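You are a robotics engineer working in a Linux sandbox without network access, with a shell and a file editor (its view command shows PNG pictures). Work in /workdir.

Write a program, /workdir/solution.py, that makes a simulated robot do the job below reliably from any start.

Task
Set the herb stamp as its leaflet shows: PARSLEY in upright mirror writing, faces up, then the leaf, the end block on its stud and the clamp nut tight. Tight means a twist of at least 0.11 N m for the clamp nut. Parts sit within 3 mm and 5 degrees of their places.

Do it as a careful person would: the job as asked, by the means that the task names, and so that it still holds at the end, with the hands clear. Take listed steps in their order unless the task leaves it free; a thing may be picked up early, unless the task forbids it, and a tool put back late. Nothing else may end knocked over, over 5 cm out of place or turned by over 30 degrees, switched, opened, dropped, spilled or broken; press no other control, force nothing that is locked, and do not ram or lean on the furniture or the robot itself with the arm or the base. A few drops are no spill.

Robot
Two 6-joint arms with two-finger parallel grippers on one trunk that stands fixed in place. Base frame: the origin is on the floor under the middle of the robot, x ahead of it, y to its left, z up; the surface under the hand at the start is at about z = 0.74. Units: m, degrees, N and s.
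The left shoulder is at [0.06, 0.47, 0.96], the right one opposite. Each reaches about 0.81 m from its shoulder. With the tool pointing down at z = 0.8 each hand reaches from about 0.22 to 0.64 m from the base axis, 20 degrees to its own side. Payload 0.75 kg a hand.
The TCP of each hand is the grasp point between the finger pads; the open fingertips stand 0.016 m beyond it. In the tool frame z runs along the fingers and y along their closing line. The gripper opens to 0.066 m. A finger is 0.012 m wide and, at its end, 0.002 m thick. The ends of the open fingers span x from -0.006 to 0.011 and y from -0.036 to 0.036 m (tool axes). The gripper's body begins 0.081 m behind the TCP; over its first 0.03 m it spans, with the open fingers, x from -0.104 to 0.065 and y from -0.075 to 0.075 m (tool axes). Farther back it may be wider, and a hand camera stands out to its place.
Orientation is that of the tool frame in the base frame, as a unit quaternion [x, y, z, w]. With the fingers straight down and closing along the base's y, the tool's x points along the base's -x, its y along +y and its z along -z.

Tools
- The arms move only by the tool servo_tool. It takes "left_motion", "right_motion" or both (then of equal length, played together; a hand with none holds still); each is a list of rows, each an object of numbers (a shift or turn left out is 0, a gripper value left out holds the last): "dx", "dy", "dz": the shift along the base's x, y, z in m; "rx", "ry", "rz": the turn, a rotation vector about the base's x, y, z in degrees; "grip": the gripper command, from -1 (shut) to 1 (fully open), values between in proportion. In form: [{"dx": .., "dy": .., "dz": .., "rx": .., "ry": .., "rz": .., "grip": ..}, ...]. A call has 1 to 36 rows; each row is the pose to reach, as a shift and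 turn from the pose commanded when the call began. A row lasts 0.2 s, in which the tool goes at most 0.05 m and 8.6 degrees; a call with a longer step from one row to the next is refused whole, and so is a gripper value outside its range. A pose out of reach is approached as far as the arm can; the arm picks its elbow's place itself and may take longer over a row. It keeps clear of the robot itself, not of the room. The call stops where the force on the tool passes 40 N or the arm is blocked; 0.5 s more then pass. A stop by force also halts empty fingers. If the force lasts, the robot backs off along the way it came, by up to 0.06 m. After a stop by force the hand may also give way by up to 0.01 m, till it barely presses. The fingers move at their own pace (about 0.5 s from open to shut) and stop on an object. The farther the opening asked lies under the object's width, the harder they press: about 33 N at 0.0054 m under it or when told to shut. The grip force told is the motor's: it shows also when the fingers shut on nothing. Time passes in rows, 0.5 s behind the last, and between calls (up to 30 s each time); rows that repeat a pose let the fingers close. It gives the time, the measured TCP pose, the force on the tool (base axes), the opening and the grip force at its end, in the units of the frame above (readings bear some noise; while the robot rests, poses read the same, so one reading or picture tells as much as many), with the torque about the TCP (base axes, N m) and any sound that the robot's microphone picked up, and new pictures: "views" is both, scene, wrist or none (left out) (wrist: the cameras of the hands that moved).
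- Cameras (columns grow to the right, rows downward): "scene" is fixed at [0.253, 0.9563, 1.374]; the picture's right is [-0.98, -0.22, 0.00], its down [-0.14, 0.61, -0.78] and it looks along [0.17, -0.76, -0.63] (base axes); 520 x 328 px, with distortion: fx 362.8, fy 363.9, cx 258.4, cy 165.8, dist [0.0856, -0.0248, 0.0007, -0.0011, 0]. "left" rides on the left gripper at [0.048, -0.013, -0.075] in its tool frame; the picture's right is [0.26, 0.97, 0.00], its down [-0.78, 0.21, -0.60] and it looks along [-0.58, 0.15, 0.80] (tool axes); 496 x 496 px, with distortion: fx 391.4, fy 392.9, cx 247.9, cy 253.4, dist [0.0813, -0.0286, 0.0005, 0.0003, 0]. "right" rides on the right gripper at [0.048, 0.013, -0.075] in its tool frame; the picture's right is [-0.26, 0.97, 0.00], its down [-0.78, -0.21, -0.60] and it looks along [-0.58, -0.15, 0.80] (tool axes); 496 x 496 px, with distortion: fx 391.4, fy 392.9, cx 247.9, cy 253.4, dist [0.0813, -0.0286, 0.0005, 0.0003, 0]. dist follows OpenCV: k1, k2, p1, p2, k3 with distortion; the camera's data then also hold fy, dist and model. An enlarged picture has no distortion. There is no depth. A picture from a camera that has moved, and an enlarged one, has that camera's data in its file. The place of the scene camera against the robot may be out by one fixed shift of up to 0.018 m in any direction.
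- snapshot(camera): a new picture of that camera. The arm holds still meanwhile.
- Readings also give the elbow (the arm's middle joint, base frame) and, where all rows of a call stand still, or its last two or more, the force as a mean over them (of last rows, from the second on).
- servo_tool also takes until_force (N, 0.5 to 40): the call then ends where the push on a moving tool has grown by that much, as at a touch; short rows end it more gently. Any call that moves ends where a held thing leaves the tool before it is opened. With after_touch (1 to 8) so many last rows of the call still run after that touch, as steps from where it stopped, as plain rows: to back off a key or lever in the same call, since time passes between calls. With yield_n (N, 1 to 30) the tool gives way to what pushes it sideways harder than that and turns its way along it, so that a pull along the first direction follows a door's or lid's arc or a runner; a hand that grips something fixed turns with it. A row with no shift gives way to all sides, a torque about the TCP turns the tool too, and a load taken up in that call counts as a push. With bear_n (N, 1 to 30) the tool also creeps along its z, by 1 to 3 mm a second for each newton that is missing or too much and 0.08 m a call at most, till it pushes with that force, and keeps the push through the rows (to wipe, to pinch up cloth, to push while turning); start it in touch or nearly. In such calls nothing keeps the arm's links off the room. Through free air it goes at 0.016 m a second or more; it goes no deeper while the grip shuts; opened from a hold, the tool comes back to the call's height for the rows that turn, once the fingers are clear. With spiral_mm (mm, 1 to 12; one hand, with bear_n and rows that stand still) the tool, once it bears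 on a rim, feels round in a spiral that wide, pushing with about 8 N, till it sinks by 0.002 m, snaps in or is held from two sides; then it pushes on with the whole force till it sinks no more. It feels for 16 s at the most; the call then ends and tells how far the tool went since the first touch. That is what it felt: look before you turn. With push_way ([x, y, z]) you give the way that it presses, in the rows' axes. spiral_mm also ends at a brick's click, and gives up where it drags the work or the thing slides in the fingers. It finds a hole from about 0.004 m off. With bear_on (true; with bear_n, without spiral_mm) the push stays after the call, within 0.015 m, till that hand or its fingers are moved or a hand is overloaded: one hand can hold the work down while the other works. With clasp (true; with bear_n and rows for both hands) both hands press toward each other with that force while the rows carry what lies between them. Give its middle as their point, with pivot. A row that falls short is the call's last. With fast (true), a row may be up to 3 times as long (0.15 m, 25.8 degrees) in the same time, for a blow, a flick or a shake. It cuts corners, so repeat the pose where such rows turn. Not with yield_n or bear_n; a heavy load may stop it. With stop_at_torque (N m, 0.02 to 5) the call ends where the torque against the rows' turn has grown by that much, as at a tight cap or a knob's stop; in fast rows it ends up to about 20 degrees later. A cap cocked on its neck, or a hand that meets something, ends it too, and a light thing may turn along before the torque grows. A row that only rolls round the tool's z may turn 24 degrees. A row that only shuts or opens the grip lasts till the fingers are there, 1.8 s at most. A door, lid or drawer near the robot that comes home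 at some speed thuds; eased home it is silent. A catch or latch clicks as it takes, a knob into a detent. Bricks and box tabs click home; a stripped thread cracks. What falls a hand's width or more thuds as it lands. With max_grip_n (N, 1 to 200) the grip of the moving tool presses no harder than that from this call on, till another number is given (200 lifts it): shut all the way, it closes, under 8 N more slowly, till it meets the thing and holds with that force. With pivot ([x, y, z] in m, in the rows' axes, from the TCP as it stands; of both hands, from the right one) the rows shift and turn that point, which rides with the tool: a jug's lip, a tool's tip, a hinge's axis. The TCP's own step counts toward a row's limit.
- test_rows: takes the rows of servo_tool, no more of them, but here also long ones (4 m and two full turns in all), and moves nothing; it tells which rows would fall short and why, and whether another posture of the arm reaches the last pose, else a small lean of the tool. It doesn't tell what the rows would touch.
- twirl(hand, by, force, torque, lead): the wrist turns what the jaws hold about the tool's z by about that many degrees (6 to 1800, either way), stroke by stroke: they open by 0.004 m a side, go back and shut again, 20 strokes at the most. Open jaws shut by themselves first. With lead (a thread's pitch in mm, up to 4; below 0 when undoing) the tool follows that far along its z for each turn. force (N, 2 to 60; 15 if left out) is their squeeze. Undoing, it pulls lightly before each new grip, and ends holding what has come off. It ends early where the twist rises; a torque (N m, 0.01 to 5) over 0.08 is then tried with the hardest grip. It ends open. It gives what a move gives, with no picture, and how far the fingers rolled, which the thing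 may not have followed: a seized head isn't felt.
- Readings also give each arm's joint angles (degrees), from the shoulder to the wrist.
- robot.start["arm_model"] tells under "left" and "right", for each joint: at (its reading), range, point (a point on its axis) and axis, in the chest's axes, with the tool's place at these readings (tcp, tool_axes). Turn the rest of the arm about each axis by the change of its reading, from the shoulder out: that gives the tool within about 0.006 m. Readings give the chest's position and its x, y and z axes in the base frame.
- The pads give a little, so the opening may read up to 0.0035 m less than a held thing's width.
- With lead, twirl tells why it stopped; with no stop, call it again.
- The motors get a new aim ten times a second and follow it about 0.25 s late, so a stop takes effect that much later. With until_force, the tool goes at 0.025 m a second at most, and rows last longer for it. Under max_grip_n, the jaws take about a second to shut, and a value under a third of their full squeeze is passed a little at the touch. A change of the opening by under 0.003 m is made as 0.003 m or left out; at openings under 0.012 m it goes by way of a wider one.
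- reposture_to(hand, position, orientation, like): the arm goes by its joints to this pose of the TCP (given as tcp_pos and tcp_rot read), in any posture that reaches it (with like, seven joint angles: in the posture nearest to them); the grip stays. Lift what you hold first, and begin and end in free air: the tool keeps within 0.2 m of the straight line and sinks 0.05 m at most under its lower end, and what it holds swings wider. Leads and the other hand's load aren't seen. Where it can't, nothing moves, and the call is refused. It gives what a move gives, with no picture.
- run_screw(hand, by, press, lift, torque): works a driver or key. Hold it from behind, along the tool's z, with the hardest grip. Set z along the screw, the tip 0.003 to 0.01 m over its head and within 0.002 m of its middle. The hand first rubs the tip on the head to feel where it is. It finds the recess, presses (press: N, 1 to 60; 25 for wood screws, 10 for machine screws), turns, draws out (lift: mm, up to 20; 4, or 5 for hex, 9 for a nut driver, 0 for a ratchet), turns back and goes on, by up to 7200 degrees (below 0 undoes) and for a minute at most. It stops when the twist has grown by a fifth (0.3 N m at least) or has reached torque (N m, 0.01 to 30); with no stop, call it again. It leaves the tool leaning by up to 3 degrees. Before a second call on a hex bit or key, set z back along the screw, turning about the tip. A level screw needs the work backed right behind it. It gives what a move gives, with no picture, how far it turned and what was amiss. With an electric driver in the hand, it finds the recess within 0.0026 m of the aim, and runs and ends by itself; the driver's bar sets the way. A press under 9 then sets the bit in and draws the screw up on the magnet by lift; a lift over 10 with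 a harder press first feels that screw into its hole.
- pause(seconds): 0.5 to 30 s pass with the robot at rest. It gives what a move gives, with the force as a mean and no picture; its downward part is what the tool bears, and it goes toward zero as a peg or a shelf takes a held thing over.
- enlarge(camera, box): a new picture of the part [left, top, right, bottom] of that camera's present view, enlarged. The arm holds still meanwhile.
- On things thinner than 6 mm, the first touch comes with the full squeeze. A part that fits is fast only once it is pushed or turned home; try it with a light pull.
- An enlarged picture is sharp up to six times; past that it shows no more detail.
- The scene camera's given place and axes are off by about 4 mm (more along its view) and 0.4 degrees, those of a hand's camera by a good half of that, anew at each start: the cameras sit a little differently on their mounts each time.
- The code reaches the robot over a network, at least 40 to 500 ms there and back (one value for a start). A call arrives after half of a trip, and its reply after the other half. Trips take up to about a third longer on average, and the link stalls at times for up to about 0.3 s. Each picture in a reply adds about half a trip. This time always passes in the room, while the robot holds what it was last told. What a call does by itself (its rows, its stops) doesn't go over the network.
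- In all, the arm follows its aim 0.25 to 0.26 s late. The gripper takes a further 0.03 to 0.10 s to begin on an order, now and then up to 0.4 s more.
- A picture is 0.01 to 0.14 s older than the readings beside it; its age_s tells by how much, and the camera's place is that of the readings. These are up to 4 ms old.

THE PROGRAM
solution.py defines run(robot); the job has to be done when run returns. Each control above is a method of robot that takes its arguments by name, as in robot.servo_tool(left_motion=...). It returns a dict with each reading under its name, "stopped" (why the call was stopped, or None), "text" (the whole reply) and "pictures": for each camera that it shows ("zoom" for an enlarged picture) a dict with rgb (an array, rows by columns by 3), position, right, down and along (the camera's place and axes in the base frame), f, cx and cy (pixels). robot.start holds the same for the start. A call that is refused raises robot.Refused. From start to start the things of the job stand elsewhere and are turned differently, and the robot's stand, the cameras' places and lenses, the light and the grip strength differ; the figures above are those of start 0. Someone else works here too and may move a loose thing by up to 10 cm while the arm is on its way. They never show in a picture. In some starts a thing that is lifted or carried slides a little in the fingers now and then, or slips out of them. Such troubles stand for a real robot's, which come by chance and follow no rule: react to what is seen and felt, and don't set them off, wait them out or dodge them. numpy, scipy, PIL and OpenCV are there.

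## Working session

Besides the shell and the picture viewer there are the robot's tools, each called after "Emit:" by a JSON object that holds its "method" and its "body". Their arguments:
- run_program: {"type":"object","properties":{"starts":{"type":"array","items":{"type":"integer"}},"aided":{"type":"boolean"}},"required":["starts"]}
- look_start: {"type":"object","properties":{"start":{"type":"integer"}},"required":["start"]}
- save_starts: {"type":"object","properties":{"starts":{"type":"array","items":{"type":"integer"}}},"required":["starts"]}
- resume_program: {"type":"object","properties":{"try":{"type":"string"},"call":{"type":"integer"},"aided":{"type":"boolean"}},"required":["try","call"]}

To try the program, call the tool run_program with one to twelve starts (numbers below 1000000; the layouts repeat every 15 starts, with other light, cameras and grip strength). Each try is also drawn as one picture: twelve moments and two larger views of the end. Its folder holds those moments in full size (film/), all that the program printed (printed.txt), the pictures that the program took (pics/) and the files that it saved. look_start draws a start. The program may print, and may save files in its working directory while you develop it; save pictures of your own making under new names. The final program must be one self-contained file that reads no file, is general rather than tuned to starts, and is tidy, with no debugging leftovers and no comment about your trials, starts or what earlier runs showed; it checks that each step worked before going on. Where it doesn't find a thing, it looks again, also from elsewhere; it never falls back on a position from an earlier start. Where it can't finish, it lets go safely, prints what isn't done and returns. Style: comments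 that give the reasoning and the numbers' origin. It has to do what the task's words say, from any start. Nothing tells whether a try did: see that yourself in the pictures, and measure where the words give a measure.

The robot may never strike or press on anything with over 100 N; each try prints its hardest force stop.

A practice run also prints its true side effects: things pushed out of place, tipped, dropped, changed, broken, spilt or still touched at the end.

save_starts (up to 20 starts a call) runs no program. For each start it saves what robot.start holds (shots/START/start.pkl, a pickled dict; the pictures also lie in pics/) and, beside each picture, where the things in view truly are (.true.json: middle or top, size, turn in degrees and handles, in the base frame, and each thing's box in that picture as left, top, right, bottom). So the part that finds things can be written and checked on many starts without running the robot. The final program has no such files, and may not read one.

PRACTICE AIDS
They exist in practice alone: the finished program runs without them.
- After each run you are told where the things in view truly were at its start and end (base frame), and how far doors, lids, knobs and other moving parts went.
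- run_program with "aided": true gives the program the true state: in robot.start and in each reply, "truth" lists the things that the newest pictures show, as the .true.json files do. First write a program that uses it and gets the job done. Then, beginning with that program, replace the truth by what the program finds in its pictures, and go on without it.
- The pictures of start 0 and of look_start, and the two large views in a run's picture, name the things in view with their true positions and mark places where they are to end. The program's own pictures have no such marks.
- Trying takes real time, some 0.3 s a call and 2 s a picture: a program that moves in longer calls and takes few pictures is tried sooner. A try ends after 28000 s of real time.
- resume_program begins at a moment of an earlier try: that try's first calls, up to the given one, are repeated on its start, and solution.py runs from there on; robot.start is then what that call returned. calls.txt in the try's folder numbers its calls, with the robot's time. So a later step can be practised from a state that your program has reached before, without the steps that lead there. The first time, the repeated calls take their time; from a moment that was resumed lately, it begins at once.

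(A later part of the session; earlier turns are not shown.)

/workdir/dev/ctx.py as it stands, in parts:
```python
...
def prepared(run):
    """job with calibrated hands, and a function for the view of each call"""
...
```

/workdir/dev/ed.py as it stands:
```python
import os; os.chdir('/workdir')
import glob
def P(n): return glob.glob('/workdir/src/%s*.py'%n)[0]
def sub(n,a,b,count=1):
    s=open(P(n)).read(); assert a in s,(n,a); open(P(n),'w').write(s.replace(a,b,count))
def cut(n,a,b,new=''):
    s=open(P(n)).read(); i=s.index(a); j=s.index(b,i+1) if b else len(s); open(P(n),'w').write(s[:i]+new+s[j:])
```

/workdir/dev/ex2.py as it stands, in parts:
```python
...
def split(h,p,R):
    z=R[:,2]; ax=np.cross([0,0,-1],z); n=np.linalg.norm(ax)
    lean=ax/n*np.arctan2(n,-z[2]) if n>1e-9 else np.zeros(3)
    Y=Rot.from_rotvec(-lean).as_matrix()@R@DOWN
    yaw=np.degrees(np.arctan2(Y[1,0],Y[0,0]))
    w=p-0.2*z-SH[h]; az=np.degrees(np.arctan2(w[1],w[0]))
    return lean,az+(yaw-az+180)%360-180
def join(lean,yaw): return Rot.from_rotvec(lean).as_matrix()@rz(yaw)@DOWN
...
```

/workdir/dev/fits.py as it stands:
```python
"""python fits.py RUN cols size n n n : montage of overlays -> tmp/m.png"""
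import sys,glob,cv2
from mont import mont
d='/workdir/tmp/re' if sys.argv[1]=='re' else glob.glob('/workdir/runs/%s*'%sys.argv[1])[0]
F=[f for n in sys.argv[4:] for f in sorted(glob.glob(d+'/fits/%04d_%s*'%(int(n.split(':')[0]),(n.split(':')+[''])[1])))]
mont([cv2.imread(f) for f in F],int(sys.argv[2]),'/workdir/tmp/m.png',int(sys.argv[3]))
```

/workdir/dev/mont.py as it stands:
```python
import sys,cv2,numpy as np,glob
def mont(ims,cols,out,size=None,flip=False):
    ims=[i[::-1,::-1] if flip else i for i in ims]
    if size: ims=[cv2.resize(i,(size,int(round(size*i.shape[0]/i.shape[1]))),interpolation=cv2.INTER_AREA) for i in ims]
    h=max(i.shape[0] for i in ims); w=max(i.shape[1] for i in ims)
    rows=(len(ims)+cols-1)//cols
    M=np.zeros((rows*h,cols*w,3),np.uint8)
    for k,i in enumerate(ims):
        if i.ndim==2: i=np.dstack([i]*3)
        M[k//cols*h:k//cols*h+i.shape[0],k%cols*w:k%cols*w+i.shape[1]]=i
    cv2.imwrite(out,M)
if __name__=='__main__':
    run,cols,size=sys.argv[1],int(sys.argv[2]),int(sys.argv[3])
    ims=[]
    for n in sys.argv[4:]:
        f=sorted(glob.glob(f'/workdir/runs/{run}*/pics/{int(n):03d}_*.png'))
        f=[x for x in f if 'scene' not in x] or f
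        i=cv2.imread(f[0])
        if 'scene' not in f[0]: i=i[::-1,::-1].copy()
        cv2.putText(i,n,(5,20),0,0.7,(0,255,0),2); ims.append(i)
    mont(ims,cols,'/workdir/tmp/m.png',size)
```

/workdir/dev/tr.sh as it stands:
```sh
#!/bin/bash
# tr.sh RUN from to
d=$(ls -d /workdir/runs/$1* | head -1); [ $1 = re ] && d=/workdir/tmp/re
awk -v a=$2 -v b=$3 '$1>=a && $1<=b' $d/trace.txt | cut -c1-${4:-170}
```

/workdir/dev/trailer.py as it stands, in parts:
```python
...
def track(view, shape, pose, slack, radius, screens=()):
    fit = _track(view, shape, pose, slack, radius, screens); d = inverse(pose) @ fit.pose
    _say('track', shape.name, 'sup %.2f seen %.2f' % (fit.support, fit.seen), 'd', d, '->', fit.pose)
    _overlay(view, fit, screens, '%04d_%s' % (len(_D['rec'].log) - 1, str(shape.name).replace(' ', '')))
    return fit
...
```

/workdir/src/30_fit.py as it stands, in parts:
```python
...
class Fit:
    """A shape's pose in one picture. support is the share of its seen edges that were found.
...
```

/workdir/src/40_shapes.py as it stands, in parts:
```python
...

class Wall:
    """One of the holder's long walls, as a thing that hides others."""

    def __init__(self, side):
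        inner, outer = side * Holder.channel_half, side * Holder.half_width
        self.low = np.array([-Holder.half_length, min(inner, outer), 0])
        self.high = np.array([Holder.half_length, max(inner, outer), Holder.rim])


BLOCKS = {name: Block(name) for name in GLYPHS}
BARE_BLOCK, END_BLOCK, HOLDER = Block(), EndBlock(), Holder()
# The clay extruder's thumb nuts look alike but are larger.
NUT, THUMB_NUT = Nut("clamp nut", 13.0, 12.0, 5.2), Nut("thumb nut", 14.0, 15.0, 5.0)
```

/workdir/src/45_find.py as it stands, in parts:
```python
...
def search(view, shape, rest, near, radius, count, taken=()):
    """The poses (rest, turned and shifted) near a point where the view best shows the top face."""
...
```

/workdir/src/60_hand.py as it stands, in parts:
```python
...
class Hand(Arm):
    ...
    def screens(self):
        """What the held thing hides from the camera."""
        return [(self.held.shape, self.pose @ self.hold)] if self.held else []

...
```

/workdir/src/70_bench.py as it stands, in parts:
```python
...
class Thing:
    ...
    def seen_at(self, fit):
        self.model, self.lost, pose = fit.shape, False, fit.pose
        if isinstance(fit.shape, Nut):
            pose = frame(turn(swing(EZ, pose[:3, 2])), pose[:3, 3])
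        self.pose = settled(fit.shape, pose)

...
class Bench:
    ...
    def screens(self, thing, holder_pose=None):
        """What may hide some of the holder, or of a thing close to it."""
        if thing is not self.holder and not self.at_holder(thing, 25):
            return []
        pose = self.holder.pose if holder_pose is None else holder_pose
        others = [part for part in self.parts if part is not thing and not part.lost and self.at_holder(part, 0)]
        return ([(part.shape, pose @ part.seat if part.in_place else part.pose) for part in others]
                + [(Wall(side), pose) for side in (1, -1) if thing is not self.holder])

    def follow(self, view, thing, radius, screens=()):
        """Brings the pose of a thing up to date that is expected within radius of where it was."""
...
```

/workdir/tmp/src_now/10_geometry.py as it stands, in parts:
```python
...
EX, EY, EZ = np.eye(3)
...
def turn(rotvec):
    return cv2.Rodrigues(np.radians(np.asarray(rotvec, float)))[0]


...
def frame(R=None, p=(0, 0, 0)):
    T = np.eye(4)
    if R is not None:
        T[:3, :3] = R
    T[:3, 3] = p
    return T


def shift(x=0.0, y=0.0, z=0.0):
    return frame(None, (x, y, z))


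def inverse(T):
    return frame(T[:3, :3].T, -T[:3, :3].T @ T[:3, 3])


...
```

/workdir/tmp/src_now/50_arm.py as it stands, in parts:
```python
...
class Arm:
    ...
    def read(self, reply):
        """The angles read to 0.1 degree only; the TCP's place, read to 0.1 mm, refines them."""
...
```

View /workdir/tmp/m.png

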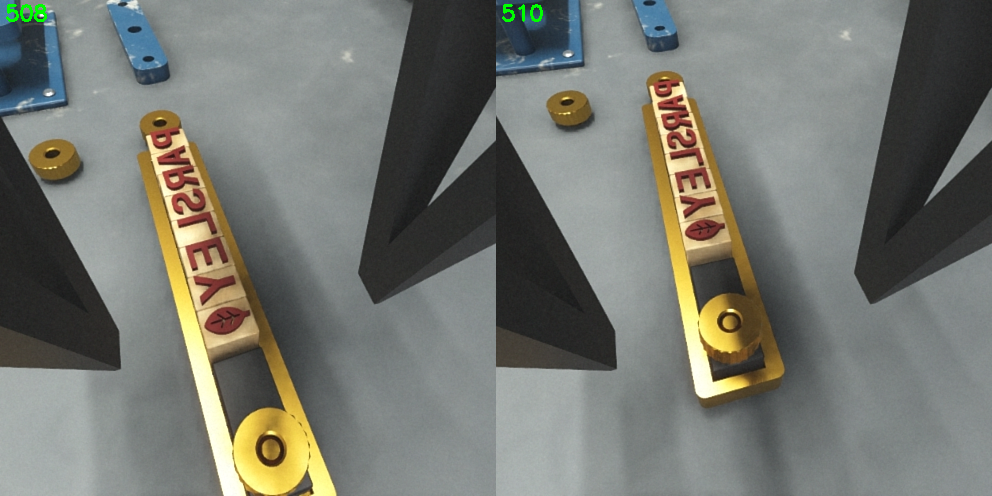

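```bash
cd /workdir && bash dev/tr.sh 041_start202 325 360 170; echo; bash dev/tr.sh 041_start203 132 142 170; bash dev/tr.sh 041_start203 288 302 170
```

```text
 325      move r [542.0 -363.9 822.1|y93.8 l0.0] off [-1.  -0.6 -0.9] F [ 0.  -0.4 -0.6] w20.8
 325     watch_holder 8
 326       track end block sup 0.73 seen 0.76 d [1.1 -0.1 0.8|-0.3 1.2 -0.3] -> [541.0 -364.5 800.0|-0.3 1.2 93.6]
 326       hold [-0.1 -0.1 -21.3|-0.3 1.2 -0.3] w20.8 at [541.0 -364.5 800.0|-0.3 1.2 93.6] true [ 539 -360  807] y94 t0
 326       track holder sup 0.93 seen 0.21 d [-0.1 0.4 -0.0|0.1 0.1 0.1] -> [537.0 -294.3 740.2|0.1 0.1 93.9]
 326       seen holder [ 537.  -294.2  748.2] y93.9 true [ 535 -290  758] y94 t0
 327      move r [541.8 -365.5 799.5|y94.2 l1.3] off [-1.6 -1.2 -0.6] F [-0.5 -0.4 -1.4] w20.8
 327      rel [-72.1 1.8 37.4|0.1 0.1 -0.1]
 327     watch_holder 3
 328       track end block sup 0.73 seen 0.75 d [0.1 0.1 0.6|-0.3 -1.2 0.2] -> [539.5 -366.4 778.4|0.0 -1.1 93.9]
 328       hold [0.0 -0.0 -20.7|-0.6 0.0 -0.1] w20.8 at [539.5 -366.4 778.4|0.0 -1.1 93.9] true [ 537 -362  785] y94 t1
 328       track holder sup 0.94 seen 0.25 d [0.4 -0.2 0.1|-0.0 0.0 0.0] -> [537.2 -293.8 740.3|-0.0 0.0 93.9]
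 328       seen holder [ 537.2 -293.8  748.3] y93.9 true [ 535 -290  758] y94 t0
 329      move r [542.1 -364.6 798.9|y94.0 l0.6] off [-2.4 -1.2 -1.7] F [-1.3 -0.5 -1.1] w20.8
 330      move r [543.3 -364.1 799.8|y94.0 l0.6] off [-2.2 -1.4 -0.7] F [-2.   0.3 -1. ] w20.8
 331      move r [543.6 -363.7 799.7|y94.0 l0.6] off [-2.2 -1.6 -0.9] F [-2.5 -1.3 -0.3] w20.8
 332     move r [542.1 -364.6 791.4|y94.0 l0.6] off [-0.8 -0.7 -0.3] F [0.9 0.6 1.6] w20.8
 332     rel [-71.6 0.9 30.2|0.1 -0.1 0.4]
 333    move r [542.1 -364.6 771.4|y94.0 l0.6] off [ 0.1 -0.5  1.1] F [0.3 0.2 6.4] w20.8
 333    rel [-71.4 -0.1 11.6|-0.1 -0.2 0.3]
 333  let_go right
 334    move r [542.2 -365.1 772.6|y94.3 l0.5] off [-0.1  0.1  0.2] F [-1.4  0.2 -0.9] w20.8
 335    grip 40.00 w39.9 f0 [543.8 -364.7 772.6|y94.3 l0.2]
 336    move r [543.8 -365.0 827.6|y94.3 l0.2] off [-1.1 -1.2 -0.7] F [ 1.2 -0.2 -0.2] w39.9
 336 inspect
 337   move r [540.9 -348.7 845.3|y93.9 l0.0] off [-2.  -0.5 -0.8] F [-1.4 -0.2 -0.4] w65.7
 338   track holder sup 0.95 seen 0.54 d [-0.2 0.1 0.5|1.5 0.0 -0.0] -> [537.1 -293.9 740.8|1.5 0.0 93.8]
 338   seen holder [ 537.3 -293.9  748.8] y93.8 true [ 535 -290  758] y94 t0
 338   track P sup 0.77 seen 0.38 d [-1.3 -0.1 -0.1|0.1 0.1 0.4] -> [531.9 -210.9 748.7|0.1 0.1 94.2]
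 338   sits P True
 338   track A sup 0.70 seen 0.44 d [-1.4 0.5 -0.0|0.2 0.1 0.9] -> [532.4 -228.1 748.7|0.2 0.1 94.7]
 338   sits A True
 338   track R sup 0.68 seen 0.43 d [-1.0 -0.2 -0.1|-0.3 0.0 -0.6] -> [534.2 -244.5 748.7|-0.3 0.0 93.3]
 338   sits R True
 338   track S sup 0.73 seen 0.46 d [-1.1 -0.6 -0.1|-0.3 0.2 -1.2] -> [535.7 -261.6 748.6|-0.3 0.2 92.6]
 338   sits S True
 338   track L sup 0.79 seen 0.44 d [-0.4 -0.7 -0.1|-0.5 -0.0 -1.1] -> [536.9 -277.9 748.7|-0.5 -0.0 92.7]
 338   sits L True
 338   track E sup 0.83 seen 0.53 d [-0.6 -0.4 -0.1|-0.2 -0.0 -0.1] -> [537.7 -295.0 748.7|-0.2 -0.0 93.7]
 338   sits E True
 338   track Y sup 0.84 seen 0.52 d [-1.0 -0.6 -0.1|-0.7 0.3 -1.2] -> [539.1 -312.3 748.6|-0.7 0.3 92.7]
 338   sits Y True
 338   track leaf sup 0.74 seen 0.75 d [-2.8 -0.4 -0.3|-0.7 0.1 -0.9] -> [540.1 -331.1 748.5|-0.7 0.1 93.0]
 338   sits leaf True
 338   track end block sup 0.53 seen 0.73 d [-0.9 -0.3 0.0|0.5 0.1 -0.2] -> [542.4 -365.6 748.8|0.5 0.1 93.6]
 338   sits end block False
 339   move r [543.9 -393.7 845.8|y93.8 l0.0] off [-1.5 -0.6  0.3] F [-1.1  0.2 -0.1] w65.7
 340   track holder sup 0.93 seen 0.51 d [-0.5 0.7 -0.7|0.5 0.0 0.0] -> [536.6 -294.4 740.0|0.5 0.0 93.9]
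 340   seen holder [ 536.7 -294.4  748. ] y93.9 true [ 535 -290  758] y94 t0
 340   track end block sup 0.53 seen 0.98 d [-0.4 0.1 0.2|1.5 -0.0 0.1] -> [541.4 -365.7 748.2|1.5 -0.0 94.0]
 340   sits end block False
 341   move r [535.3 -274.5 845.0|y93.9 l0.0] off [-2.3 -0.8 -0.4] F [-1.4 -1.   0.8] w65.7
 342   track holder sup 1.00 seen 0.22 d [-0.0 -1.1 0.6|-0.0 -0.1 -0.0] -> [537.8 -294.4 740.6|-0.0 -0.1 93.8]
 342   seen holder [ 537.8 -294.4  748.6] y93.8 true [ 535 -290  758] y94 t0
 342   track end block sup 0.00 seen 0.00 d [0.0 0.0 0.0|0.0 0.0 0.0] -> [542.5 -365.2 748.6|-0.0 -0.0 93.8]
 342   sits end block False
 342  track end block sup 0.68 seen 0.63 d [2.7 -0.9 -5.5|0.0 0.1 -0.3] -> [543.2 -362.5 743.1|0.0 0.1 93.5]
 342 PRINT Trouble: the end block is not in its place
 342 recover
 342 inspect
 343   move r [541.5 -349.2 845.6|y93.8 l0.0] off [-0.7 -1.6  0.2] F [ 0.2  0.5 -0.3] w65.7
 344   track holder sup 0.93 seen 0.47 d [0.4 1.0 0.1|1.6 0.1 -0.0] -> [536.8 -294.0 740.7|1.6 0.1 93.8]
 344   seen holder [ 537.  -294.   748.7] y93.8 true [ 535 -290  758] y94 t0
 344   track P sup 0.73 seen 0.38 d [-1.2 -0.1 -0.1|0.1 0.0 0.6] -> [531.6 -210.9 748.6|0.1 0.0 94.4]
 344   sits P True
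 344   track A sup 0.69 seen 0.44 d [-1.3 0.4 -0.0|0.1 0.1 0.7] -> [532.2 -227.9 748.6|0.1 0.1 94.5]
 344   sits A True
 344   track R sup 0.78 seen 0.43 d [-0.9 -0.1 -0.1|-0.2 0.0 -0.2] -> [533.8 -244.5 748.6|-0.2 0.0 93.6]
 344   sits R True
 344   track S sup 0.76 seen 0.49 d [-0.9 -0.5 -0.1|0.0 0.2 -0.0] -> [535.3 -261.5 748.5|0.0 0.2 93.8]
 344   sits S True
 344   track L sup 0.83 seen 0.44 d [-0.3 -0.6 -0.0|-0.3 -0.0 -0.9] -> [536.5 -277.8 748.6|-0.3 -0.0 92.9]
 344   sits L True
 344   track E sup 0.86 seen 0.53 d [-0.5 -0.4 -0.1|-0.3 -0.0 -0.0] -> [537.5 -294.9 748.6|-0.3 -0.0 93.7]
 344   sits E True
 344   track Y sup 0.86 seen 0.52 d [-0.9 -0.5 -0.1|-0.5 0.3 -0.9] -> [538.7 -312.3 748.6|-0.5 0.3 92.9]
 344   sits Y True
 344   track leaf sup 0.78 seen 0.82 d [-2.7 -0.2 -0.3|-0.4 0.1 -1.3] -> [539.6 -331.1 748.4|-0.4 0.1 92.4]
 344   sits leaf True
 344 set_part end block grasp(right w22 lean0 skew0 along0 cost0)
 344  take end block grasp(right w22 lean0 skew0 along0 cost0)
 345    move r [543.2 -362.0 831.2|y93.5 l0.0] off [-0.7 -0.5 -0.1] F [0.5 0.4 0.5] w39.9
 346    track end block sup 0.66 seen 0.97 d [-2.2 1.5 2.8|2.2 -0.7 0.2] -> [541.9 -364.8 745.9|2.2 -0.7 93.7]
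 346    seen end block [ 542.2 -364.9  753.9] y93.7 true [ 540 -361  756] y93 t0
 347    move r [542.2 -364.4 779.0|y93.7 l0.0] off [-0.  -2.6 -0.2] F [-0.1 -0.3  0.6] w39.9
 348    track end block sup 0.64 seen 0.98 d [-0.9 -0.0 3.1|-0.3 0.5 -0.1] -> [542.3 -365.8 749.1|-0.3 0.5 93.6]
 348    seen end block [ 542.2 -365.7  757.1] y93.6 true [ 540 -361  756] y93 t0
 349    move r [542.2 -365.2 782.1|y93.6 l0.0] off [-0.5 -1.6 -1.1] F [1.7 0.6 0.4] w39.9
 350    grip 0 w7.1 f33 [542.0 -366.5 781.1|y93.7 l0.2]
 350 PRINT Trouble: the fingers missed the end block
 350 recover
 351   grip 38 w38.0 f0 [541.2 -366.5 781.2|y93.7 l0.2]
 352   move r [541.4 -366.4 836.2|y93.7 l0.2] off [-0.  -1.1 -1.1] F [ 1.3 -0.6 -0.5] w38.0
 352 inspect
 353   move r [540.6 -348.9 845.7|y93.8 l0.0] off [-0.6 -0.1 -0.6] F [1.2 0.6 0.3] w65.9
 354   track holder sup 0.95 seen 0.45 d [-0.3 -0.1 -0.5|-0.4 -0.1 0.0] -> [537.1 -294.3 740.1|-0.4 -0.1 93.8]
 354   seen holder [ 537.1 -294.3  748.1] y93.8 true [ 535 -290  758] y94 t0
 354   track P sup 0.77 seen 0.40 d [-0.2 0.0 -0.0|0.1 0.1 0.6] -> [531.5 -210.3 748.1|0.1 0.1 94.4]
 354   sits P True
 354   track A sup 0.68 seen 0.48 d [-0.3 0.6 -0.0|0.1 0.2 0.4] -> [532.0 -227.4 748.1|0.1 0.2 94.2]
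 354   sits A True
 354   track R sup 0.75 seen 0.48 d [-0.0 0.1 -0.1|-0.0 0.0 0.0] -> [533.6 -244.0 748.0|-0.0 0.0 93.8]
 354   sits R True
 354   track S sup 0.75 seen 0.40 d [0.1 -0.2 -0.1|0.1 0.0 0.3] -> [535.0 -260.8 748.1|0.1 0.0 94.1]
 354   sits S True
 354   track L sup 0.55 seen 0.56 d [0.5 0.8 0.0|-0.2 -0.0 0.4] -> [535.2 -277.4 748.2|-0.2 -0.0 94.1]
 354   sits L True
 354   track E sup 0.85 seen 0.47 d [0.3 -0.1 -0.0|0.0 -0.0 0.5] -> [537.2 -294.5 748.1|0.0 -0.0 94.3]
 354   sits E True
 354   track Y sup 0.79 seen 0.37 d [0.0 -0.1 -0.0|-0.0 -0.0 -0.5] -> [538.3 -311.7 748.1|-0.0 -0.0 93.3]
 354   sits Y True
 354   track leaf sup 0.80 seen 0.76 d [-2.0 -0.1 -0.3|-0.4 0.0 -0.8] -> [539.6 -330.7 747.9|-0.4 0.0 93.0]
 354   sits leaf True
 354 set_part end block grasp(right w22 lean0 skew0 along0 cost100)
 354  take end block grasp(right w22 lean0 skew0 along0 cost100)
 355    move r [542.2 -365.2 830.6|y93.6 l0.0] off [-0.9 -0.8  0.2] F [ 0.1  0.8 -0.2] w39.9
 356    track end block sup 0.68 seen 0.98 d [1.2 0.2 -2.9|1.8 -1.3 0.2] -> [542.0 -364.5 746.2|1.8 -1.3 93.8]
 356    seen end block [ 542.2 -364.7  754.2] y93.8 true [ 540 -361  756] y93 t0
 357    move r [542.2 -364.2 772.7|y93.8 l0.0] off [ 0.7  0.1 -0.7] F [ 1.4 -0.2 -0.7] w40.1
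 358    track end block sup 0.65 seen 0.98 d [-0.8 -0.0 2.7|-0.2 0.4 -0.2] -> [542.3 -365.4 748.9|-0.2 0.4 93.7]
 358    seen end block [ 542.3 -365.4  756.9] y93.7 true [ 540 -361  756] y93 t0
 359    move r [542.2 -364.9 775.5|y93.7 l0.0] off [ 0.7 -1.3 -0.5] F [ 1.1 -0.6 -1. ] w39.9
 360    grip 0 w20.8 f33 [542.4 -365.7 775.0|y93.7 l0.1]
 360  set_end_block end block
 360   set_on_stud end block
 360    line_up [-71.0 0.0 38.0|0.0 0.0 0.0] (0.80 0.80 2.00)

 132    track S sup 0.80 seen 1.00 d [0.1 0.0 0.1|-0.4 -0.3 -0.3] -> [474.2 116.7 741.3|-0.4 -0.3 -27.5]
 132    seen S [474.2 116.8 756.2] y-27.5 true [470 116 755] y-27 t0
 133    move l [474.6 116.6 769.6|y-27.5 l0.0] off [-0.4  0.5 -0.3] F [-1.2  1.6  0.2] w39.8
 134    grip 0 w20.7 f33 [474.3 117.0 769.4|y-27.5 l0.2]
 134  set_block S
 134   line_up [26.5 1.8 20.0|9.0 0.0 0.0] (2.50 1.20 2.00)
 136     move l [323.9 84.0 829.5|y71.8 l9.0] off [ 0.4 -0.7  0.4] F [ 0.1  0.1 -0.4] w20.7
 136    watch_holder 8
 137      track S sup 0.72 seen 0.57 d [-0.2 0.0 0.2|-0.2 -0.7 -0.8] -> [320.1 84.3 802.4|8.7 -0.3 70.7]
 137      hold [-0.2 0.0 -27.9|-0.2 -0.7 -0.8] w20.7 at [320.1 84.3 802.4|8.7 -0.3 70.7] true [318  83 816] y70 t9
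 137      track holder sup 0.91 seen 0.21 d [-0.0 1.2 -1.6|2.6 0.2 -0.0] -> [312.1 60.0 741.3|2.6 0.2 71.8]
 137      seen holder [312.4  60.  749.3] y71.8 true [309  61 758] y72 t0
 137     track P sup 0.74 seen 0.34 d [0.9 -0.6 -0.1|-0.1 0.1 -0.4] -> [339.7 140.9 749.2|-0.1 0.1 71.4]
 138     move l [323.7 85.6 788.8|y72.7 l9.2] off [-0.4 -1.8  0.6] F [ 0.8 -1.9  0.1] w20.7
 138     rel [24.5 1.6 20.6|8.9 0.3 -0.3]
 138    watch_holder 3
 139      track S sup 0.75 seen 0.57 d [-0.1 -0.2 0.3|-0.2 -0.2 -0.2] -> [319.1 84.5 762.1|8.7 0.2 71.4]
 139      hold [-0.3 -0.1 -27.6|-0.4 -1.0 -1.0] w20.7 at [319.1 84.5 762.1|8.7 0.2 71.4] true [317  84 775] y71 t9
 139      track holder sup 0.83 seen 0.16 d [0.0 1.2 -0.6|3.6 -0.0 -0.1] -> [311.6 61.2 740.6|3.6 -0.0 71.7]
 139      seen holder [312.   61.  748.6] y71.7 true [309  61 758] y72 t0
 139     track R sup 0.62 seen 0.39 d [0.2 0.1 0.0|0.1 -0.1 0.1] -> [327.9 109.2 748.6|0.1 -0.1 71.8]
 139 PRINT Trouble: the row is not where it was
 139 recover
 139  put_down left [472.0 116.0 740.0|-0.0 0.0 -20.0]
 141    move l [472.7 115.7 827.6|y-19.0 l1.1] off [-0.6  0.6  0.3] F [-0.5 -0.4 -0.5] w20.7
 142    track S sup 0.79 seen 0.58 d [0.1 0.1 -0.5|0.1 0.2 -0.2] -> [471.6 116.7 799.9|0.1 0.4 -20.1]
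 142    hold [-0.1 -0.1 -28.1|-0.4 -0.7 -1.2] w20.7 at [471.6 116.7 799.9|0.1 0.4 -20.1] true [467 116 814] y-20 t1
 288    move r [406.9 82.0 761.5|y60.0 l25.0] off [-0.6  0.   2.3] F [-0.8 -2.6  1.3] w20.7
 288   let_go right
 289     move r [406.3 82.1 763.8|y60.2 l25.1] off [ 0.5  0.8 -0.2] F [2.  4.3 0.3] w20.7
 290     grip 40.00 w39.8 f0 [406.5 82.4 763.1|y60.2 l25.4]
 291     move r [394.8 61.9 812.8|y60.2 l25.4] off [ 0.8 -1.  -1. ] F [ 0.3 -0.1 -0.3] w39.8
 292    track end block sup 0.90 seen 1.00 d [-0.4 0.2 0.3|0.6 0.2 0.0] -> [408.4 85.2 739.8|0.6 0.2 -120.0]
 292    seen end block [408.3  85.2 747.8] y-120.0 true [406  88 748] y-119 t0
 292 set_part end block grasp(left w22 lean0 skew0 along0 cost0)
 292  take end block grasp(left w22 lean0 skew0 along0 cost0)
 294    move r [260.0 -600.0 980.0|y-0.0 l0.0] off [-1.  -0.2  1.1] F [-0.5 -0.1 -0.8] w39.8
 296    move l [408.0 84.8 816.3|y-120.0 l0.0] off [-2.7 -1.1  0.3] F [-0.7  1.1 -0.6] w39.8
 297    track end block sup 0.66 seen 1.00 d [-4.1 0.9 1.9|-0.6 0.4 0.6] -> [411.0 88.3 741.7|-0.6 0.4 -119.4]
 297    seen end block [411.1  88.2 749.7] y-119.4 true [406  88 748] y-119 t0
 298    move l [410.8 87.8 763.2|y-119.4 l0.0] off [ 0.8 -0.5  0.1] F [ 3.1 -2.9 -0.9] w39.8
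 299    track end block sup 0.52 seen 1.00 d [0.1 0.0 -0.0|0.5 -1.0 -0.2] -> [411.0 88.1 741.7|0.5 -1.0 -119.6]
 299 PRINT Trouble: the end block is not where it was
 299 recover
 300   grip 53.80 w53.7 f0 [409.9 88.1 763.4|y-119.2 l0.2]
 301   move l [410.1 87.9 818.4|y-119.2 l0.2] off [0.1 0.4 0.9] F [-0.4  1.3 -0.7] w53.7
 301  seek end block
 301   PRINT Looking for the end block
 301   look_over [411.1  88.2 749.7] 130 955.00
```

```bash
cd /workdir/dev && cat ../src/30_fit.py | sed -n 60,170p; python fits.py 041_start202 4 330 338:end 340:end >/dev/null; cp ../tmp/m.png ../tmp/m1.png; python fits.py 041_start203 4 330 139:R 299:end; python - <<'E'
import cv2,numpy as np
a,b=cv2.imread('/workdir/tmp/m1.png'),cv2.imread('/workdir/tmp/m.png')
cv2.imwrite('/workdir/tmp/m.png',np.hstack([a[:,:660],b[:,:660]]))
E
```

```text
    lid[:, :3] -= bevel * lid[:, 6:9]
    near = lid[:, 6:9] @ toward > radius
    lid[near, 9] = CREASE
    # The foot often lies in shadow, so it counts no more than a crease.
    base[:, 9] = CREASE
    found = [lid, base[near]]
    if np.linalg.norm(toward) > 1.5 * radius:
        aside = np.degrees(np.arccos(radius / np.linalg.norm(toward)))
        for sign in (-1, 1):
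            outward = turn(EZ * sign * aside) @ unit(toward)
            side = radius * outward + (x, 0, 0)
            found.append(line_edge(side + EZ * foot, side + EZ * top, outward, CREASE, step))
    return np.vstack(found)


def edges_in_picture(view, pose, edges):
    """Places in the room, places in the picture, and outward unit normals in the picture."""
    points = apply(pose, edges[:, :3])
    uv = view.project(points)
    along = view.project(points + 0.1 * edges[:, 3:6] @ pose[:3, :3].T) - uv
    outward = view.project(points + 0.1 * edges[:, 6:9] @ pose[:3, :3].T) - uv
    normal = unit(along[:, ::-1] * (1, -1))
    normal *= np.where((normal * outward).sum(1) < 0, -1, 1)[:, None]
    return points, uv, normal


def screened(view, points, screens, margin=0.4):
    """Which points lie behind one of the screens, each a shape and its pose."""
    hidden = np.zeros(len(points), bool)
    for shape, pose in screens:
        back = inverse(pose)
        hidden |= behind_box(apply(back, points), apply(back, view.eye), shape.low - margin, shape.high + margin)
    return hidden


def seen_edges(view, shape, pose, step, screens=()):
    """The shape's edge points that neither the fingers nor the screens hide, and their share."""
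    edges = shape.edges(apply(inverse(pose), view.eye), step)
    points = apply(pose, edges[:, :3])
    # Little shows of the holder's end behind a block, and that is easily taken for the block's edge.
    seen = view.shows(points) & ~screened(view, points, screens, np.where(edges[:, 9:] == END, 2.5, 0.4))
    return edges[seen], float(seen.mean())


def find_steps(view, uv, normal, kind, reach):
    """Along each normal, the offset in pixels to the likeliest colour step, and its clearness."""
    offsets = np.arange(-np.ceil(reach) - 1.5, np.ceil(reach) + 1.51, 0.5)
    spots = uv[:, None] + offsets[:, None] * normal[:, None]
    beside = normal[:, None, ::-1] * (1, -1)
    profile = sum(sample(view.rgb, spots + k * beside) for k in (-1.5, 0, 1.5)) / 3
    change = (profile[:, 4:] - profile[:, :-4]) / (profile.mean((1, 2))[:, None, None] + 20)
    offsets = offsets[2:-2]
    strength = np.linalg.norm(change @ CHANNELS, axis=2)
    strength[kind == GLYPH] = np.maximum(change[kind == GLYPH, :, 1], 0)
    strength[kind == HOLE] = np.maximum(change[kind == HOLE].mean(2), 0)
    strength *= sample(view.clear, spots[:, 2:-2]) > 0.5
    left, mid, right = strength[:, :-2], strength[:, 1:-1], strength[:, 2:]
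    merit = (mid >= left) * (mid > right) * mid / (mid + 0.25)
    best = np.argmax(merit * np.exp(-0.7 * (offsets[1:-1] / reach) ** 2), axis=1)
    left, mid, right, merit = (v[np.arange(len(uv)), best] for v in (left, mid, right, merit))
    nudge = 0.25 * (left - right) / np.minimum(left - 2 * mid + right, -1e-6)
    return offsets[1:-1][best] + np.clip(nudge, -0.3, 0.3), ramp(mid, 0.02, 0.15) * (merit > 0)


class Fit:
    """A shape's pose in one picture. support is the share of its seen edges that were found.
    evidence tells for each kind of edge whether it is there (above 0), absent or out of sight (0)."""

    def __init__(self, shape, pose, support=0.0, seen=0.0, evidence=(0,) * len(KINDS)):
        self.shape, self.pose, self.support, self.seen = shape, pose, support, seen
        self.evidence = evidence

    @property
    def borne_out(self):
        """A block's outline doesn't tell its glyph, nor do the holder's sides a shift along them."""
        telling = self.evidence[GLYPH] + self.evidence[END] + self.evidence[STUD]
        return self.support > 0.55 and self.seen > 0.06 and telling > -0.02


def fit_shape(view, shape, pose, slack, prior=None, reach=5.0, screens=()):
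    """Moves the pose till the shape's edges lie on the picture's.

    slack is how far the pose may stray from the prior, as standard deviations along and about
    the base axes (6 numbers), or as a whole covariance matrix."""
    prior = pose if prior is None else prior
    slack = np.asarray(slack, float)
    stiffness = np.linalg.inv(slack if slack.ndim == 2 else np.diag(slack ** 2))
    step = max(shape.step, 3.0 / view.scale_at(pose[:3, 3]))
    for reach in (reach, reach, 0.6 * reach + 0.8, 0.3 * reach + 1.4, 2.0, 2.0):
        edges, seen = seen_edges(view, shape, pose, step, screens)
        if len(edges) < 12:
            return Fit(shape, pose)
        points, uv, normal = edges_in_picture(view, pose, edges)
        offset, clearness = find_steps(view, uv, normal, edges[:, 9], reach)
        # How each point's offset changes as the shape shifts and turns about its own origin.
        push = np.stack([((view.project(points + 0.1 * e) - uv) * normal).sum(1) * 10
                         for e in (EX, EY, EZ)], 1)
        slope = np.hstack([push, np.radians(np.cross(points - pose[:3, 3], push))])
        stray = np.r_[pose[:3, 3] - prior[:3, 3], rotvec_of(pose[:3, :3] @ prior[:3, :3].T)]
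        # Neighbouring points share their errors, so each counts as if it were a pixel uncertain.
        worth = np.where(edges[:, 9] == CREASE, shape.crease_trust, 1.0)
        move = np.zeros(6)
        for width in (reach, 0.6 * reach, 0.4 * reach):
            weight = worth * clearness / (1 + ((offset - slope @ move) / width) ** 2) ** 2
            move = np.linalg.solve(slope.T @ (slope * weight[:, None]) + stiffness,
                                   slope.T @ (weight * offset) - stiffness @ stray)
        pose = frame(turn(move[3:]) @ pose[:3, :3], pose[:3, 3] + move[:3])
    hit = clearness * np.exp(-0.5 * ((offset - slope @ move) / 0.9) ** 2)
    hits = [hit[edges[:, 9] == k] - BARS[k] for k in KINDS]
    evidence = [found.sum() / (len(found) + 2) * (len(found) > 3) for found in hits]
    return Fit(shape, pose, np.average(hit, weights=worth), seen, evidence)
```

View /workdir/tmp/m.png

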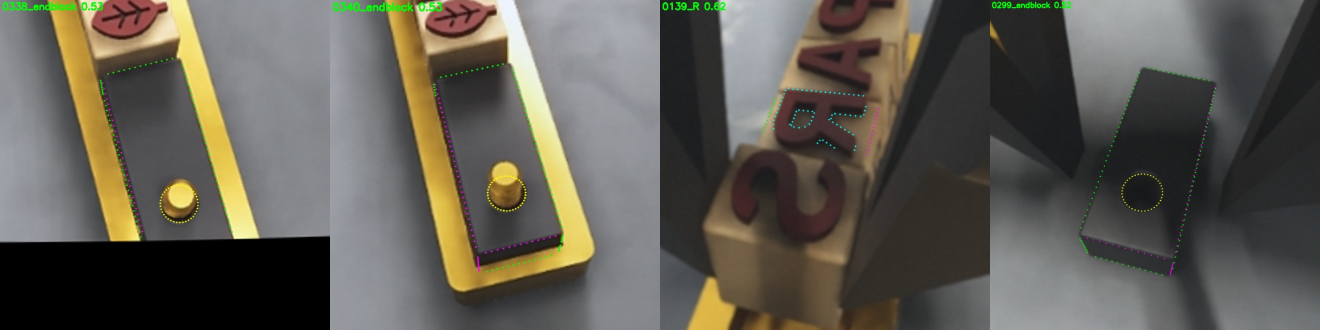

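```bash
cd /workdir && cat dev/harvest.py | head -50; cat dev/hv.py; grep -h "track end block" runs/03[3-9]*/trace.txt runs/04*/trace.txt | awk '{for(i=1;i<=NF;i++) if($i=="sup") s=$(i+1); printf "%.2f\n", int(s*20)/20}' | sort | uniq -c | tr '\n' ';'; echo; grep -h -B1 "sits end block" runs/03[3-9]*/trace.txt runs/04*/trace.txt | grep track | awk '{for(i=1;i<=NF;i++) if($i=="sup") s=$(i+1); printf "%.2f\n", int(s*20)/20}' | sort | uniq -c | tr '\n' ';'; sed -n 1,60p src/45_find.py
```

```text
"""python harvest.py RUN : replays a run (sources must be unchanged) and stores all track() calls with their views"""
import glob,sys,pickle,os
exec(compile(''.join(open(f).read() for f in sorted(glob.glob(os.environ.get('SRC','/workdir/src')+'/[0-9]*.py')))+open('/workdir/dev/trailer.py').read(),'/workdir/solution.py','exec'))
OUT=[]; _t=_track
def track(view,shape,pose,slack,radius,screens=()):
    fit=_t(view,shape,pose,slack,radius,screens)
    OUT.append(dict(call=len(_D['rec'].log)-1,side=view.hand.side,vpose=view.pose,gains=view.hand.gains,mount=view.hand.mount,name=shape.name,pose=pose,slack=slack,radius=radius,screens=[(s.name,p) for s,p in screens],fit=fit.pose,sup=fit.support,ok=fit.borne_out,by=sys._getframe(1).f_code.co_name))
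    return fit
MOVES=[]; _mv=Arm.move; _sd=Arm.send
def send(self,poses,*a,**k):
    self.last_poses=poses; return _sd(self,poses,*a,**k)
def move(self,*T,**k):
    before,sure,lags=self.joints,self.sure,None; r=_mv(self,*T,**k); P=self.last_poses
    MOVES.append(dict(call=len(_D['rec'].log)-1,side=self.side,before=before,q=self.joints,pushed=self.backward(P[-2]),rest=self.backward(P[-1]),target=self.backward(T[-1])-self.offsets,touch=k.get('touching',False),stopped=r,sure=sure,lags=lags,held=self.held.name if self.held else None,miss=self.pose[:3,3]-T[-1][:3,3]))
    return r
Arm.move,Arm.send=move,send
try: run(None,pickle.load(open(glob.glob('/workdir/runs/%s*'%sys.argv[1])[0]+'/log.pkl','rb')),'/workdir/tmp/re_'+sys.argv[1])
except SystemExit: pass
pickle.dump(MOVES,open('/workdir/tmp/moves_%s.pkl'%sys.argv[1],'wb')); pickle.dump(OUT,open('/workdir/tmp/tracks_%s.pkl'%sys.argv[1],'wb')); __import__('builtins').print(len(OUT))
from ctx import *
import ctx
SH={**BLOCKS,None:BARE_BLOCK,'holder':HOLDER,'end block':END_BLOCK,'clamp nut':NUT,'thumb nut':THUMB_NUT}
def harvested(run):
    L=load(run); D.update(out=open(os.devnull,'w'),dir='/workdir/tmp/re'); D['rec']=type('R',(),dict(log=[0],truth={}))()
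    H={s:Hand(Fake(L[0][2]),s) for s in('left','right')}; last=(None,None)
    for t in pickle.load(open('/workdir/tmp/tracks_%s.pkl'%run,'rb')):
        i=t['call']
        while t['side'] not in L[i][2].get('pictures',{}): i-=1
        if last[0]!=i:
            h=H[t['side']]; h.gains,h.mount=t['gains'],t['mount']; r=L[i][2]; h.read(r)
            rgb=np.clip(cv2.remap(r['pictures'][h.side]['rgb'].astype(np.float32),*h.straighten,cv2.INTER_CUBIC),0,255)
            v=View(rgb*h.gains,h.f,h.centre,t['vpose'],h.clear_of_fingers(h.opening)); last=(i,v)
        t['view'],t['shape'],t['screens']=last[1],SH[t['name']],[(SH[n],p) for n,p in t['screens']]
        yield t
      1 0.00;      2 0.25;      1 0.40;      1 0.45;      3 0.50;     17 0.55;     30 0.60;     45 0.65;     46 0.70;     47 0.75;     33 0.80;     22 0.85;      8 0.90;
      1 0.00;      2 0.50;      9 0.55;     13 0.60;     10 0.65;      5 0.70;      3 0.75;

# ---------------------------------------------------------------------------------------------
# Finding things in pictures
# ---------------------------------------------------------------------------------------------

class Grid:
    """A level raster over the table: columns run along x, rows along y."""

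    def __init__(self, low, high, scale):
        self.low, self.scale = np.array(low[:2], float), scale
        self.xy = np.dstack(np.meshgrid(*(np.arange(a, b + 1e-6, 1 / scale)
                                          for a, b in zip(low[:2], high[:2]))))

    def points(self, z):
        return np.dstack([self.xy, np.full(self.xy.shape[:2], z)])

    def cells(self, points):
        return (np.asarray(points)[..., :2] - self.low) * self.scale

    def lay(self, view, image, z):
        """The view's image, laid on the level z."""
        shrink = view.scale_at(self.points(z).mean((0, 1))) / self.scale
        return sample(blur(image, 0.4 * shrink) if shrink > 1.5 else image, view.project(self.points(z)))


def around(point, radius, scale):
    return Grid(np.asarray(point[:2]) - radius, np.asarray(point[:2]) + radius, scale)


def paint(image, cells, value):
    cv2.fillConvexPoly(image, cv2.convexHull(np.round(cells).astype(np.int32)), float(value))


def correlation(a, b):
    a, b = a - a.mean(), b - b.mean()
    return float(a @ b / (np.linalg.norm(a) * np.linalg.norm(b) + 1e-6))


def face_likeness(view, block, pose, screens=()):
    """How well the red in the picture matches the block's glyph, from -1 to 1."""
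    grid = Grid((-8, -10.5), (8, 10.5), 3.0)
    spots = grid.points(block.body).reshape(-1, 3)
    red = np.maximum(block.behind_face(spots, apply(inverse(pose), view.eye)), block.raised(spots[:, :2]))
    red = blur(red.reshape(grid.xy.shape[:2]), 3.0 * max(1.0 / view.scale_at(pose[:3, 3]), 0.2)).ravel()
    points = apply(pose, spots)
    shown = view.shows(points) & ~screened(view, points, screens, 1.0)
    if shown.mean() < (0.25 if screens else 0.6):
        return 0.0
    return correlation(red[shown], sample(view.map("r-g"), view.project(points[shown])))


class FaceReader:
    """Tells which glyph a red patch is, by trying each in every turn."""
    scale, radius, play = 1.5, 14, 2

    def __init__(self):
        self.tries = list(itertools.product(BLOCKS.values(), range(0, 360, 10)))
        spots = around((0, 0), self.radius, self.scale).xy
        turned = [spots @ turn(EZ * yaw)[:2, :2] for _, yaw in self.tries]
```

```bash
cd /workdir/dev && cat > _e.py <<'E'
from ed import *
cut('40','class Wall:','BLOCKS = {','''class Box:
    """A piece of the holder, between two corners, as a thing that hides others."""

    def __init__(self, one, other):
        self.low, self.high = np.minimum(one, other), np.maximum(one, other)


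''')
sub('40','''# The clay extruder's thumb nuts look alike''','''WALLS = [Box(HOLDER.low, (HOLDER.half_length, -HOLDER.channel_half, HOLDER.rim)),
         Box(HOLDER.high, (-HOLDER.half_length, HOLDER.channel_half, 0)),
         Box(HOLDER.low, (HOLDER.channel_x0, HOLDER.half_width, HOLDER.rim))]
# The stud, taken as wide as the end block's hole, whose edge doesn't show beside it.
STUD_IN_HOLE = Box((HOLDER.stud_x - 5.5, -5.5, 0), (HOLDER.stud_x + 5.5, 5.5, HOLDER.stud_top))
# The clay extruder's thumb nuts look alike''')
sub('70','''        return ([(part.shape, pose @ part.seat if part.in_place else part.pose) for part in others]
                + [(Wall(side), pose) for side in (1, -1) if thing is not self.holder])
''','''        boxes = WALLS * (thing is not self.holder) + [STUD_IN_HOLE] * (thing is self.end_block)
        return ([(part.shape, pose @ part.seat if part.in_place else part.pose) for part in others]
                + [(box, pose) for box in boxes])
''')
E
python _e.py; grep -n "Wall" *.py ../src/*; cat > e1.py <<'E'
from ctx import *
import re
for run in sys.argv[1:]:
    lines=open(glob.glob('/workdir/runs/%s*'%run)[0]+'/trace.txt').read().split('\n')
    job,L,first,V=prepared(run); b=job.bench; out=[]
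    for k,l in enumerate(lines):
        if 'seen holder' in l:
            m=re.search(r'\[(.*?)\] y(\S+)',l); hp=frame(turn(EZ*float(m[2])),np.array(m[1].split(),float)-8*EZ)
        if 'sits end block' in l:
            i=int(l.split()[0]); old=re.search(r'sup (\S+) seen (\S+)',lines[k-1])
            if not old or float(old[2])<0.1: continue
            v=V(i); b.holder.seen_at(Fit(HOLDER,hp))
            for p in b.parts[:9]: p.in_place=True; p.lost=False; p.pose=hp@p.seat
            b.follow(v,b.holder,5); p=b.end_block
            f=track(v,p.shape,p.pose,(3,3,0.3,0.5,0.5,3),4,b.screens(p))
            e=(inverse(p.pose)@f.pose)[:3,3]
            # a wrong place: 12 mm to the side, and on the rim
            g=track(v,p.shape,shift(z=8)@p.pose,(3,3,0.3,0.5,0.5,3),4,b.screens(p))
            out.append('%d %s->%.2f/%.2f %s (%.2f)'%(i,old[1],f.support,f.seen,e.round(1).tolist(),g.support))
    say(run,'; '.join(out))
E
export OMP_NUM_THREADS=1; (timeout 550 python e1.py 041_start20{1,2,3,4} 033_start{148,149,150,151} 039_start17{0,1} > ../tmp/a.txt 2>&1 &  timeout 550 python e1.py 041_start20{5,6,7,8} 033_start{152,153,154,155} 040_start17{2,9} > ../tmp/b.txt 2>&1; wait); cat ../tmp/a.txt ../tmp/b.txt | cut -c1-250
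```

```text
_e.py:2:cut('40','class Wall:','BLOCKS = {','''class Box:
_e.py:17:                + [(Wall(side), pose) for side in (1, -1) if thing is not self.holder])
041_start201 337 0.63->0.73/0.51 [1.5, -0.2, 0.0] (0.55)
041_start202 338 0.53->0.56/0.54 [-0.9, -0.3, 0.1] (0.88); 340 0.53->0.57/0.53 [-0.0, -0.3, -0.0] (0.79); 374 0.59->0.68/0.47 [-0.5, -0.1, 0.1] (0.74)
041_start203 327 0.64->0.57/0.46 [0.1, -0.0, 0.2] (0.56)
041_start204 372 0.76->0.85/0.51 [-0.2, -0.4, -0.3] (0.65)
033_start148 386 0.71->0.78/0.42 [-1.2, -0.1, 0.1] (0.52)
033_start149 329 0.67->0.74/0.42 [-1.5, -0.1, 0.1] (0.36)
033_start150 
033_start151 325 0.62->0.77/0.37 [0.3, 0.1, -0.1] (0.67)
039_start170 389 0.64->0.83/0.38 [-1.2, -0.4, 0.1] (0.48); 423 0.65->0.85/0.40 [-1.1, -0.5, 0.2] (0.41); 603 0.63->0.68/0.51 [-1.0, -0.1, 0.2] (0.70); 623 0.57->0.63/0.53 [-1.1, 0.0, 0.1] (0.82)
039_start171 593 0.64->0.75/0.48 [1.8, -0.2, 0.3] (0.57); 616 0.70->0.77/0.51 [1.5, -0.2, 0.5] (0.49)
041_start205 465 0.63->0.72/0.44 [-0.8, -0.0, 0.1] (0.66)
041_start206 353 0.67->0.86/0.39 [1.5, -0.2, -0.1] (0.48)
041_start207 374 0.58->0.68/0.44 [0.0, 0.0, 0.1] (0.79); 393 0.61->0.71/0.44 [0.1, -0.1, 0.0] (0.78)
041_start208 360 0.67->0.81/0.40 [0.6, -0.0, -0.0] (0.53)
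033_start152 370 0.74->0.74/0.31 [0.0, 0.3, -0.0] (0.52)
033_start153 334 0.73->0.75/0.44 [3.4, -0.3, -0.0] (0.49)
033_start154 365 0.69->0.76/0.56 [0.1, -0.1, -0.0] (0.74)
033_start155 300 0.71->0.81/0.38 [0.0, -0.2, 0.1] (0.44)
040_start172 426 0.66->0.79/0.39 [0.3, 0.1, 0.1] (0.42); 451 0.66->0.74/0.41 [-1.5, 0.2, -0.0] (0.40); 477 0.76->0.93/0.46 [0.1, 0.2, 0.1] (0.53); 504 0.77->0.93/0.45 [0.6, 0.4, -0.1] (0.46)
040_start179 489 0.68->0.74/0.64 [1.1, -0.2, -0.0] (0.40); 528 0.60->0.72/0.56 [1.2, -0.3, 0.3] (0.44)
```

```bash
cd /workdir && sed -n 1,102p src/20_view.py | grep -n -A28 "def map"; grep -h -B1 "sits clamp nut" runs/03[3-9]*/trace.txt runs/04*/trace.txt | grep track | awk '{for(i=1;i<=NF;i++) if($i=="sup") s=$(i+1); printf "%.2f\n", int(s*20)/20}' | sort | uniq -c | tr '\n' ';'; echo; grep -h "track clamp nut" runs/03[3-9]*/trace.txt runs/04*/trace.txt | awk '{for(i=1;i<=NF;i++) if($i=="sup") s=$(i+1); printf "%.2f\n", int(s*20)/20}' | sort | uniq -c | tr '\n' ';'; echo; grep -h -E "track ([A-Z]|leaf) " runs/03[3-9]*/trace.txt runs/04*/trace.txt | awk '{for(i=1;i<=NF;i++) if($i=="sup") s=$(i+1); printf "%.2f\n", int(s*20)/20}' | sort | uniq -c | tr '\n' ';'; echo;  grep -h -E "track holder " runs/03[3-9]*/trace.txt runs/04*/trace.txt | awk '{for(i=1;i<=NF;i++) if($i=="sup") s=$(i+1); printf "%.2f\n", int(s*20)/20}' | sort | uniq -c | tr '\n' ';'
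```

```text
81:    def map(self, stuff):
82-        """How much each pixel looks like "red", "wood", "brass" or "steel", from 0 to 1."""
83-        if not self.maps:
84-            r, g, b = np.log(blur(self.rgb, 0.7) + 10).transpose(2, 0, 1)
85-            self.maps = {"r-g": r - g, "g-b": g - b, "light": (r + g + b) / 3}
86-        if stuff not in self.maps:
87-            self.maps[stuff] = STUFFS[stuff](self.maps["r-g"], self.maps["g-b"], self.maps["light"])
88-        return self.maps[stuff]
89-
90-
91-def bleached(light):
92-    """Wood and brass that face a lamp lose their colour as they near white."""
93-    return np.maximum(light - 5.3, 0)
94-
95-
96-# Of the logarithms of red over green, green over blue, and brightness.
97-STUFFS = {
98-    "red": lambda rg, gb, light: ramp(rg - 0.7 * np.maximum(gb, 0), 0.15, 0.5),
99-    "wood": lambda rg, gb, light: ramp(rg + gb + 1.7 * bleached(light), 0.12, 0.4),
100-    "brass": lambda rg, gb, light: ramp(gb + 2.5 * bleached(light), 0.15, 0.6),
101-    "steel": lambda rg, gb, light: ramp(np.abs(rg) + np.abs(gb), 0.25, 0.1) * ramp(light, 5.4, 5.0),
102-}
      1 0.65;      1 0.70;      8 0.75;      8 0.80;      4 0.85;      1 0.95;
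      1 0.15;      1 0.25;      1 0.35;      5 0.55;      7 0.60;      7 0.65;     27 0.70;     74 0.75;    118 0.80;     99 0.85;     39 0.90;      1 0.95;
      7 0.00;      1 0.15;      1 0.25;      2 0.30;      2 0.35;      2 0.40;     38 0.50;     36 0.55;     59 0.60;    163 0.65;    403 0.70;    754 0.75;    949 0.80;    992 0.85;    566 0.90;     80 0.95;
      1 0.00;      1 0.10;      1 0.20;      2 0.25;      1 0.30;      2 0.40;      2 0.45;      1 0.50;      1 0.55;      1 0.60;     16 0.65;     43 0.70;     56 0.75;     84 0.80;    171 0.85;    365 0.90;    467 0.95;     21 1.00;
```

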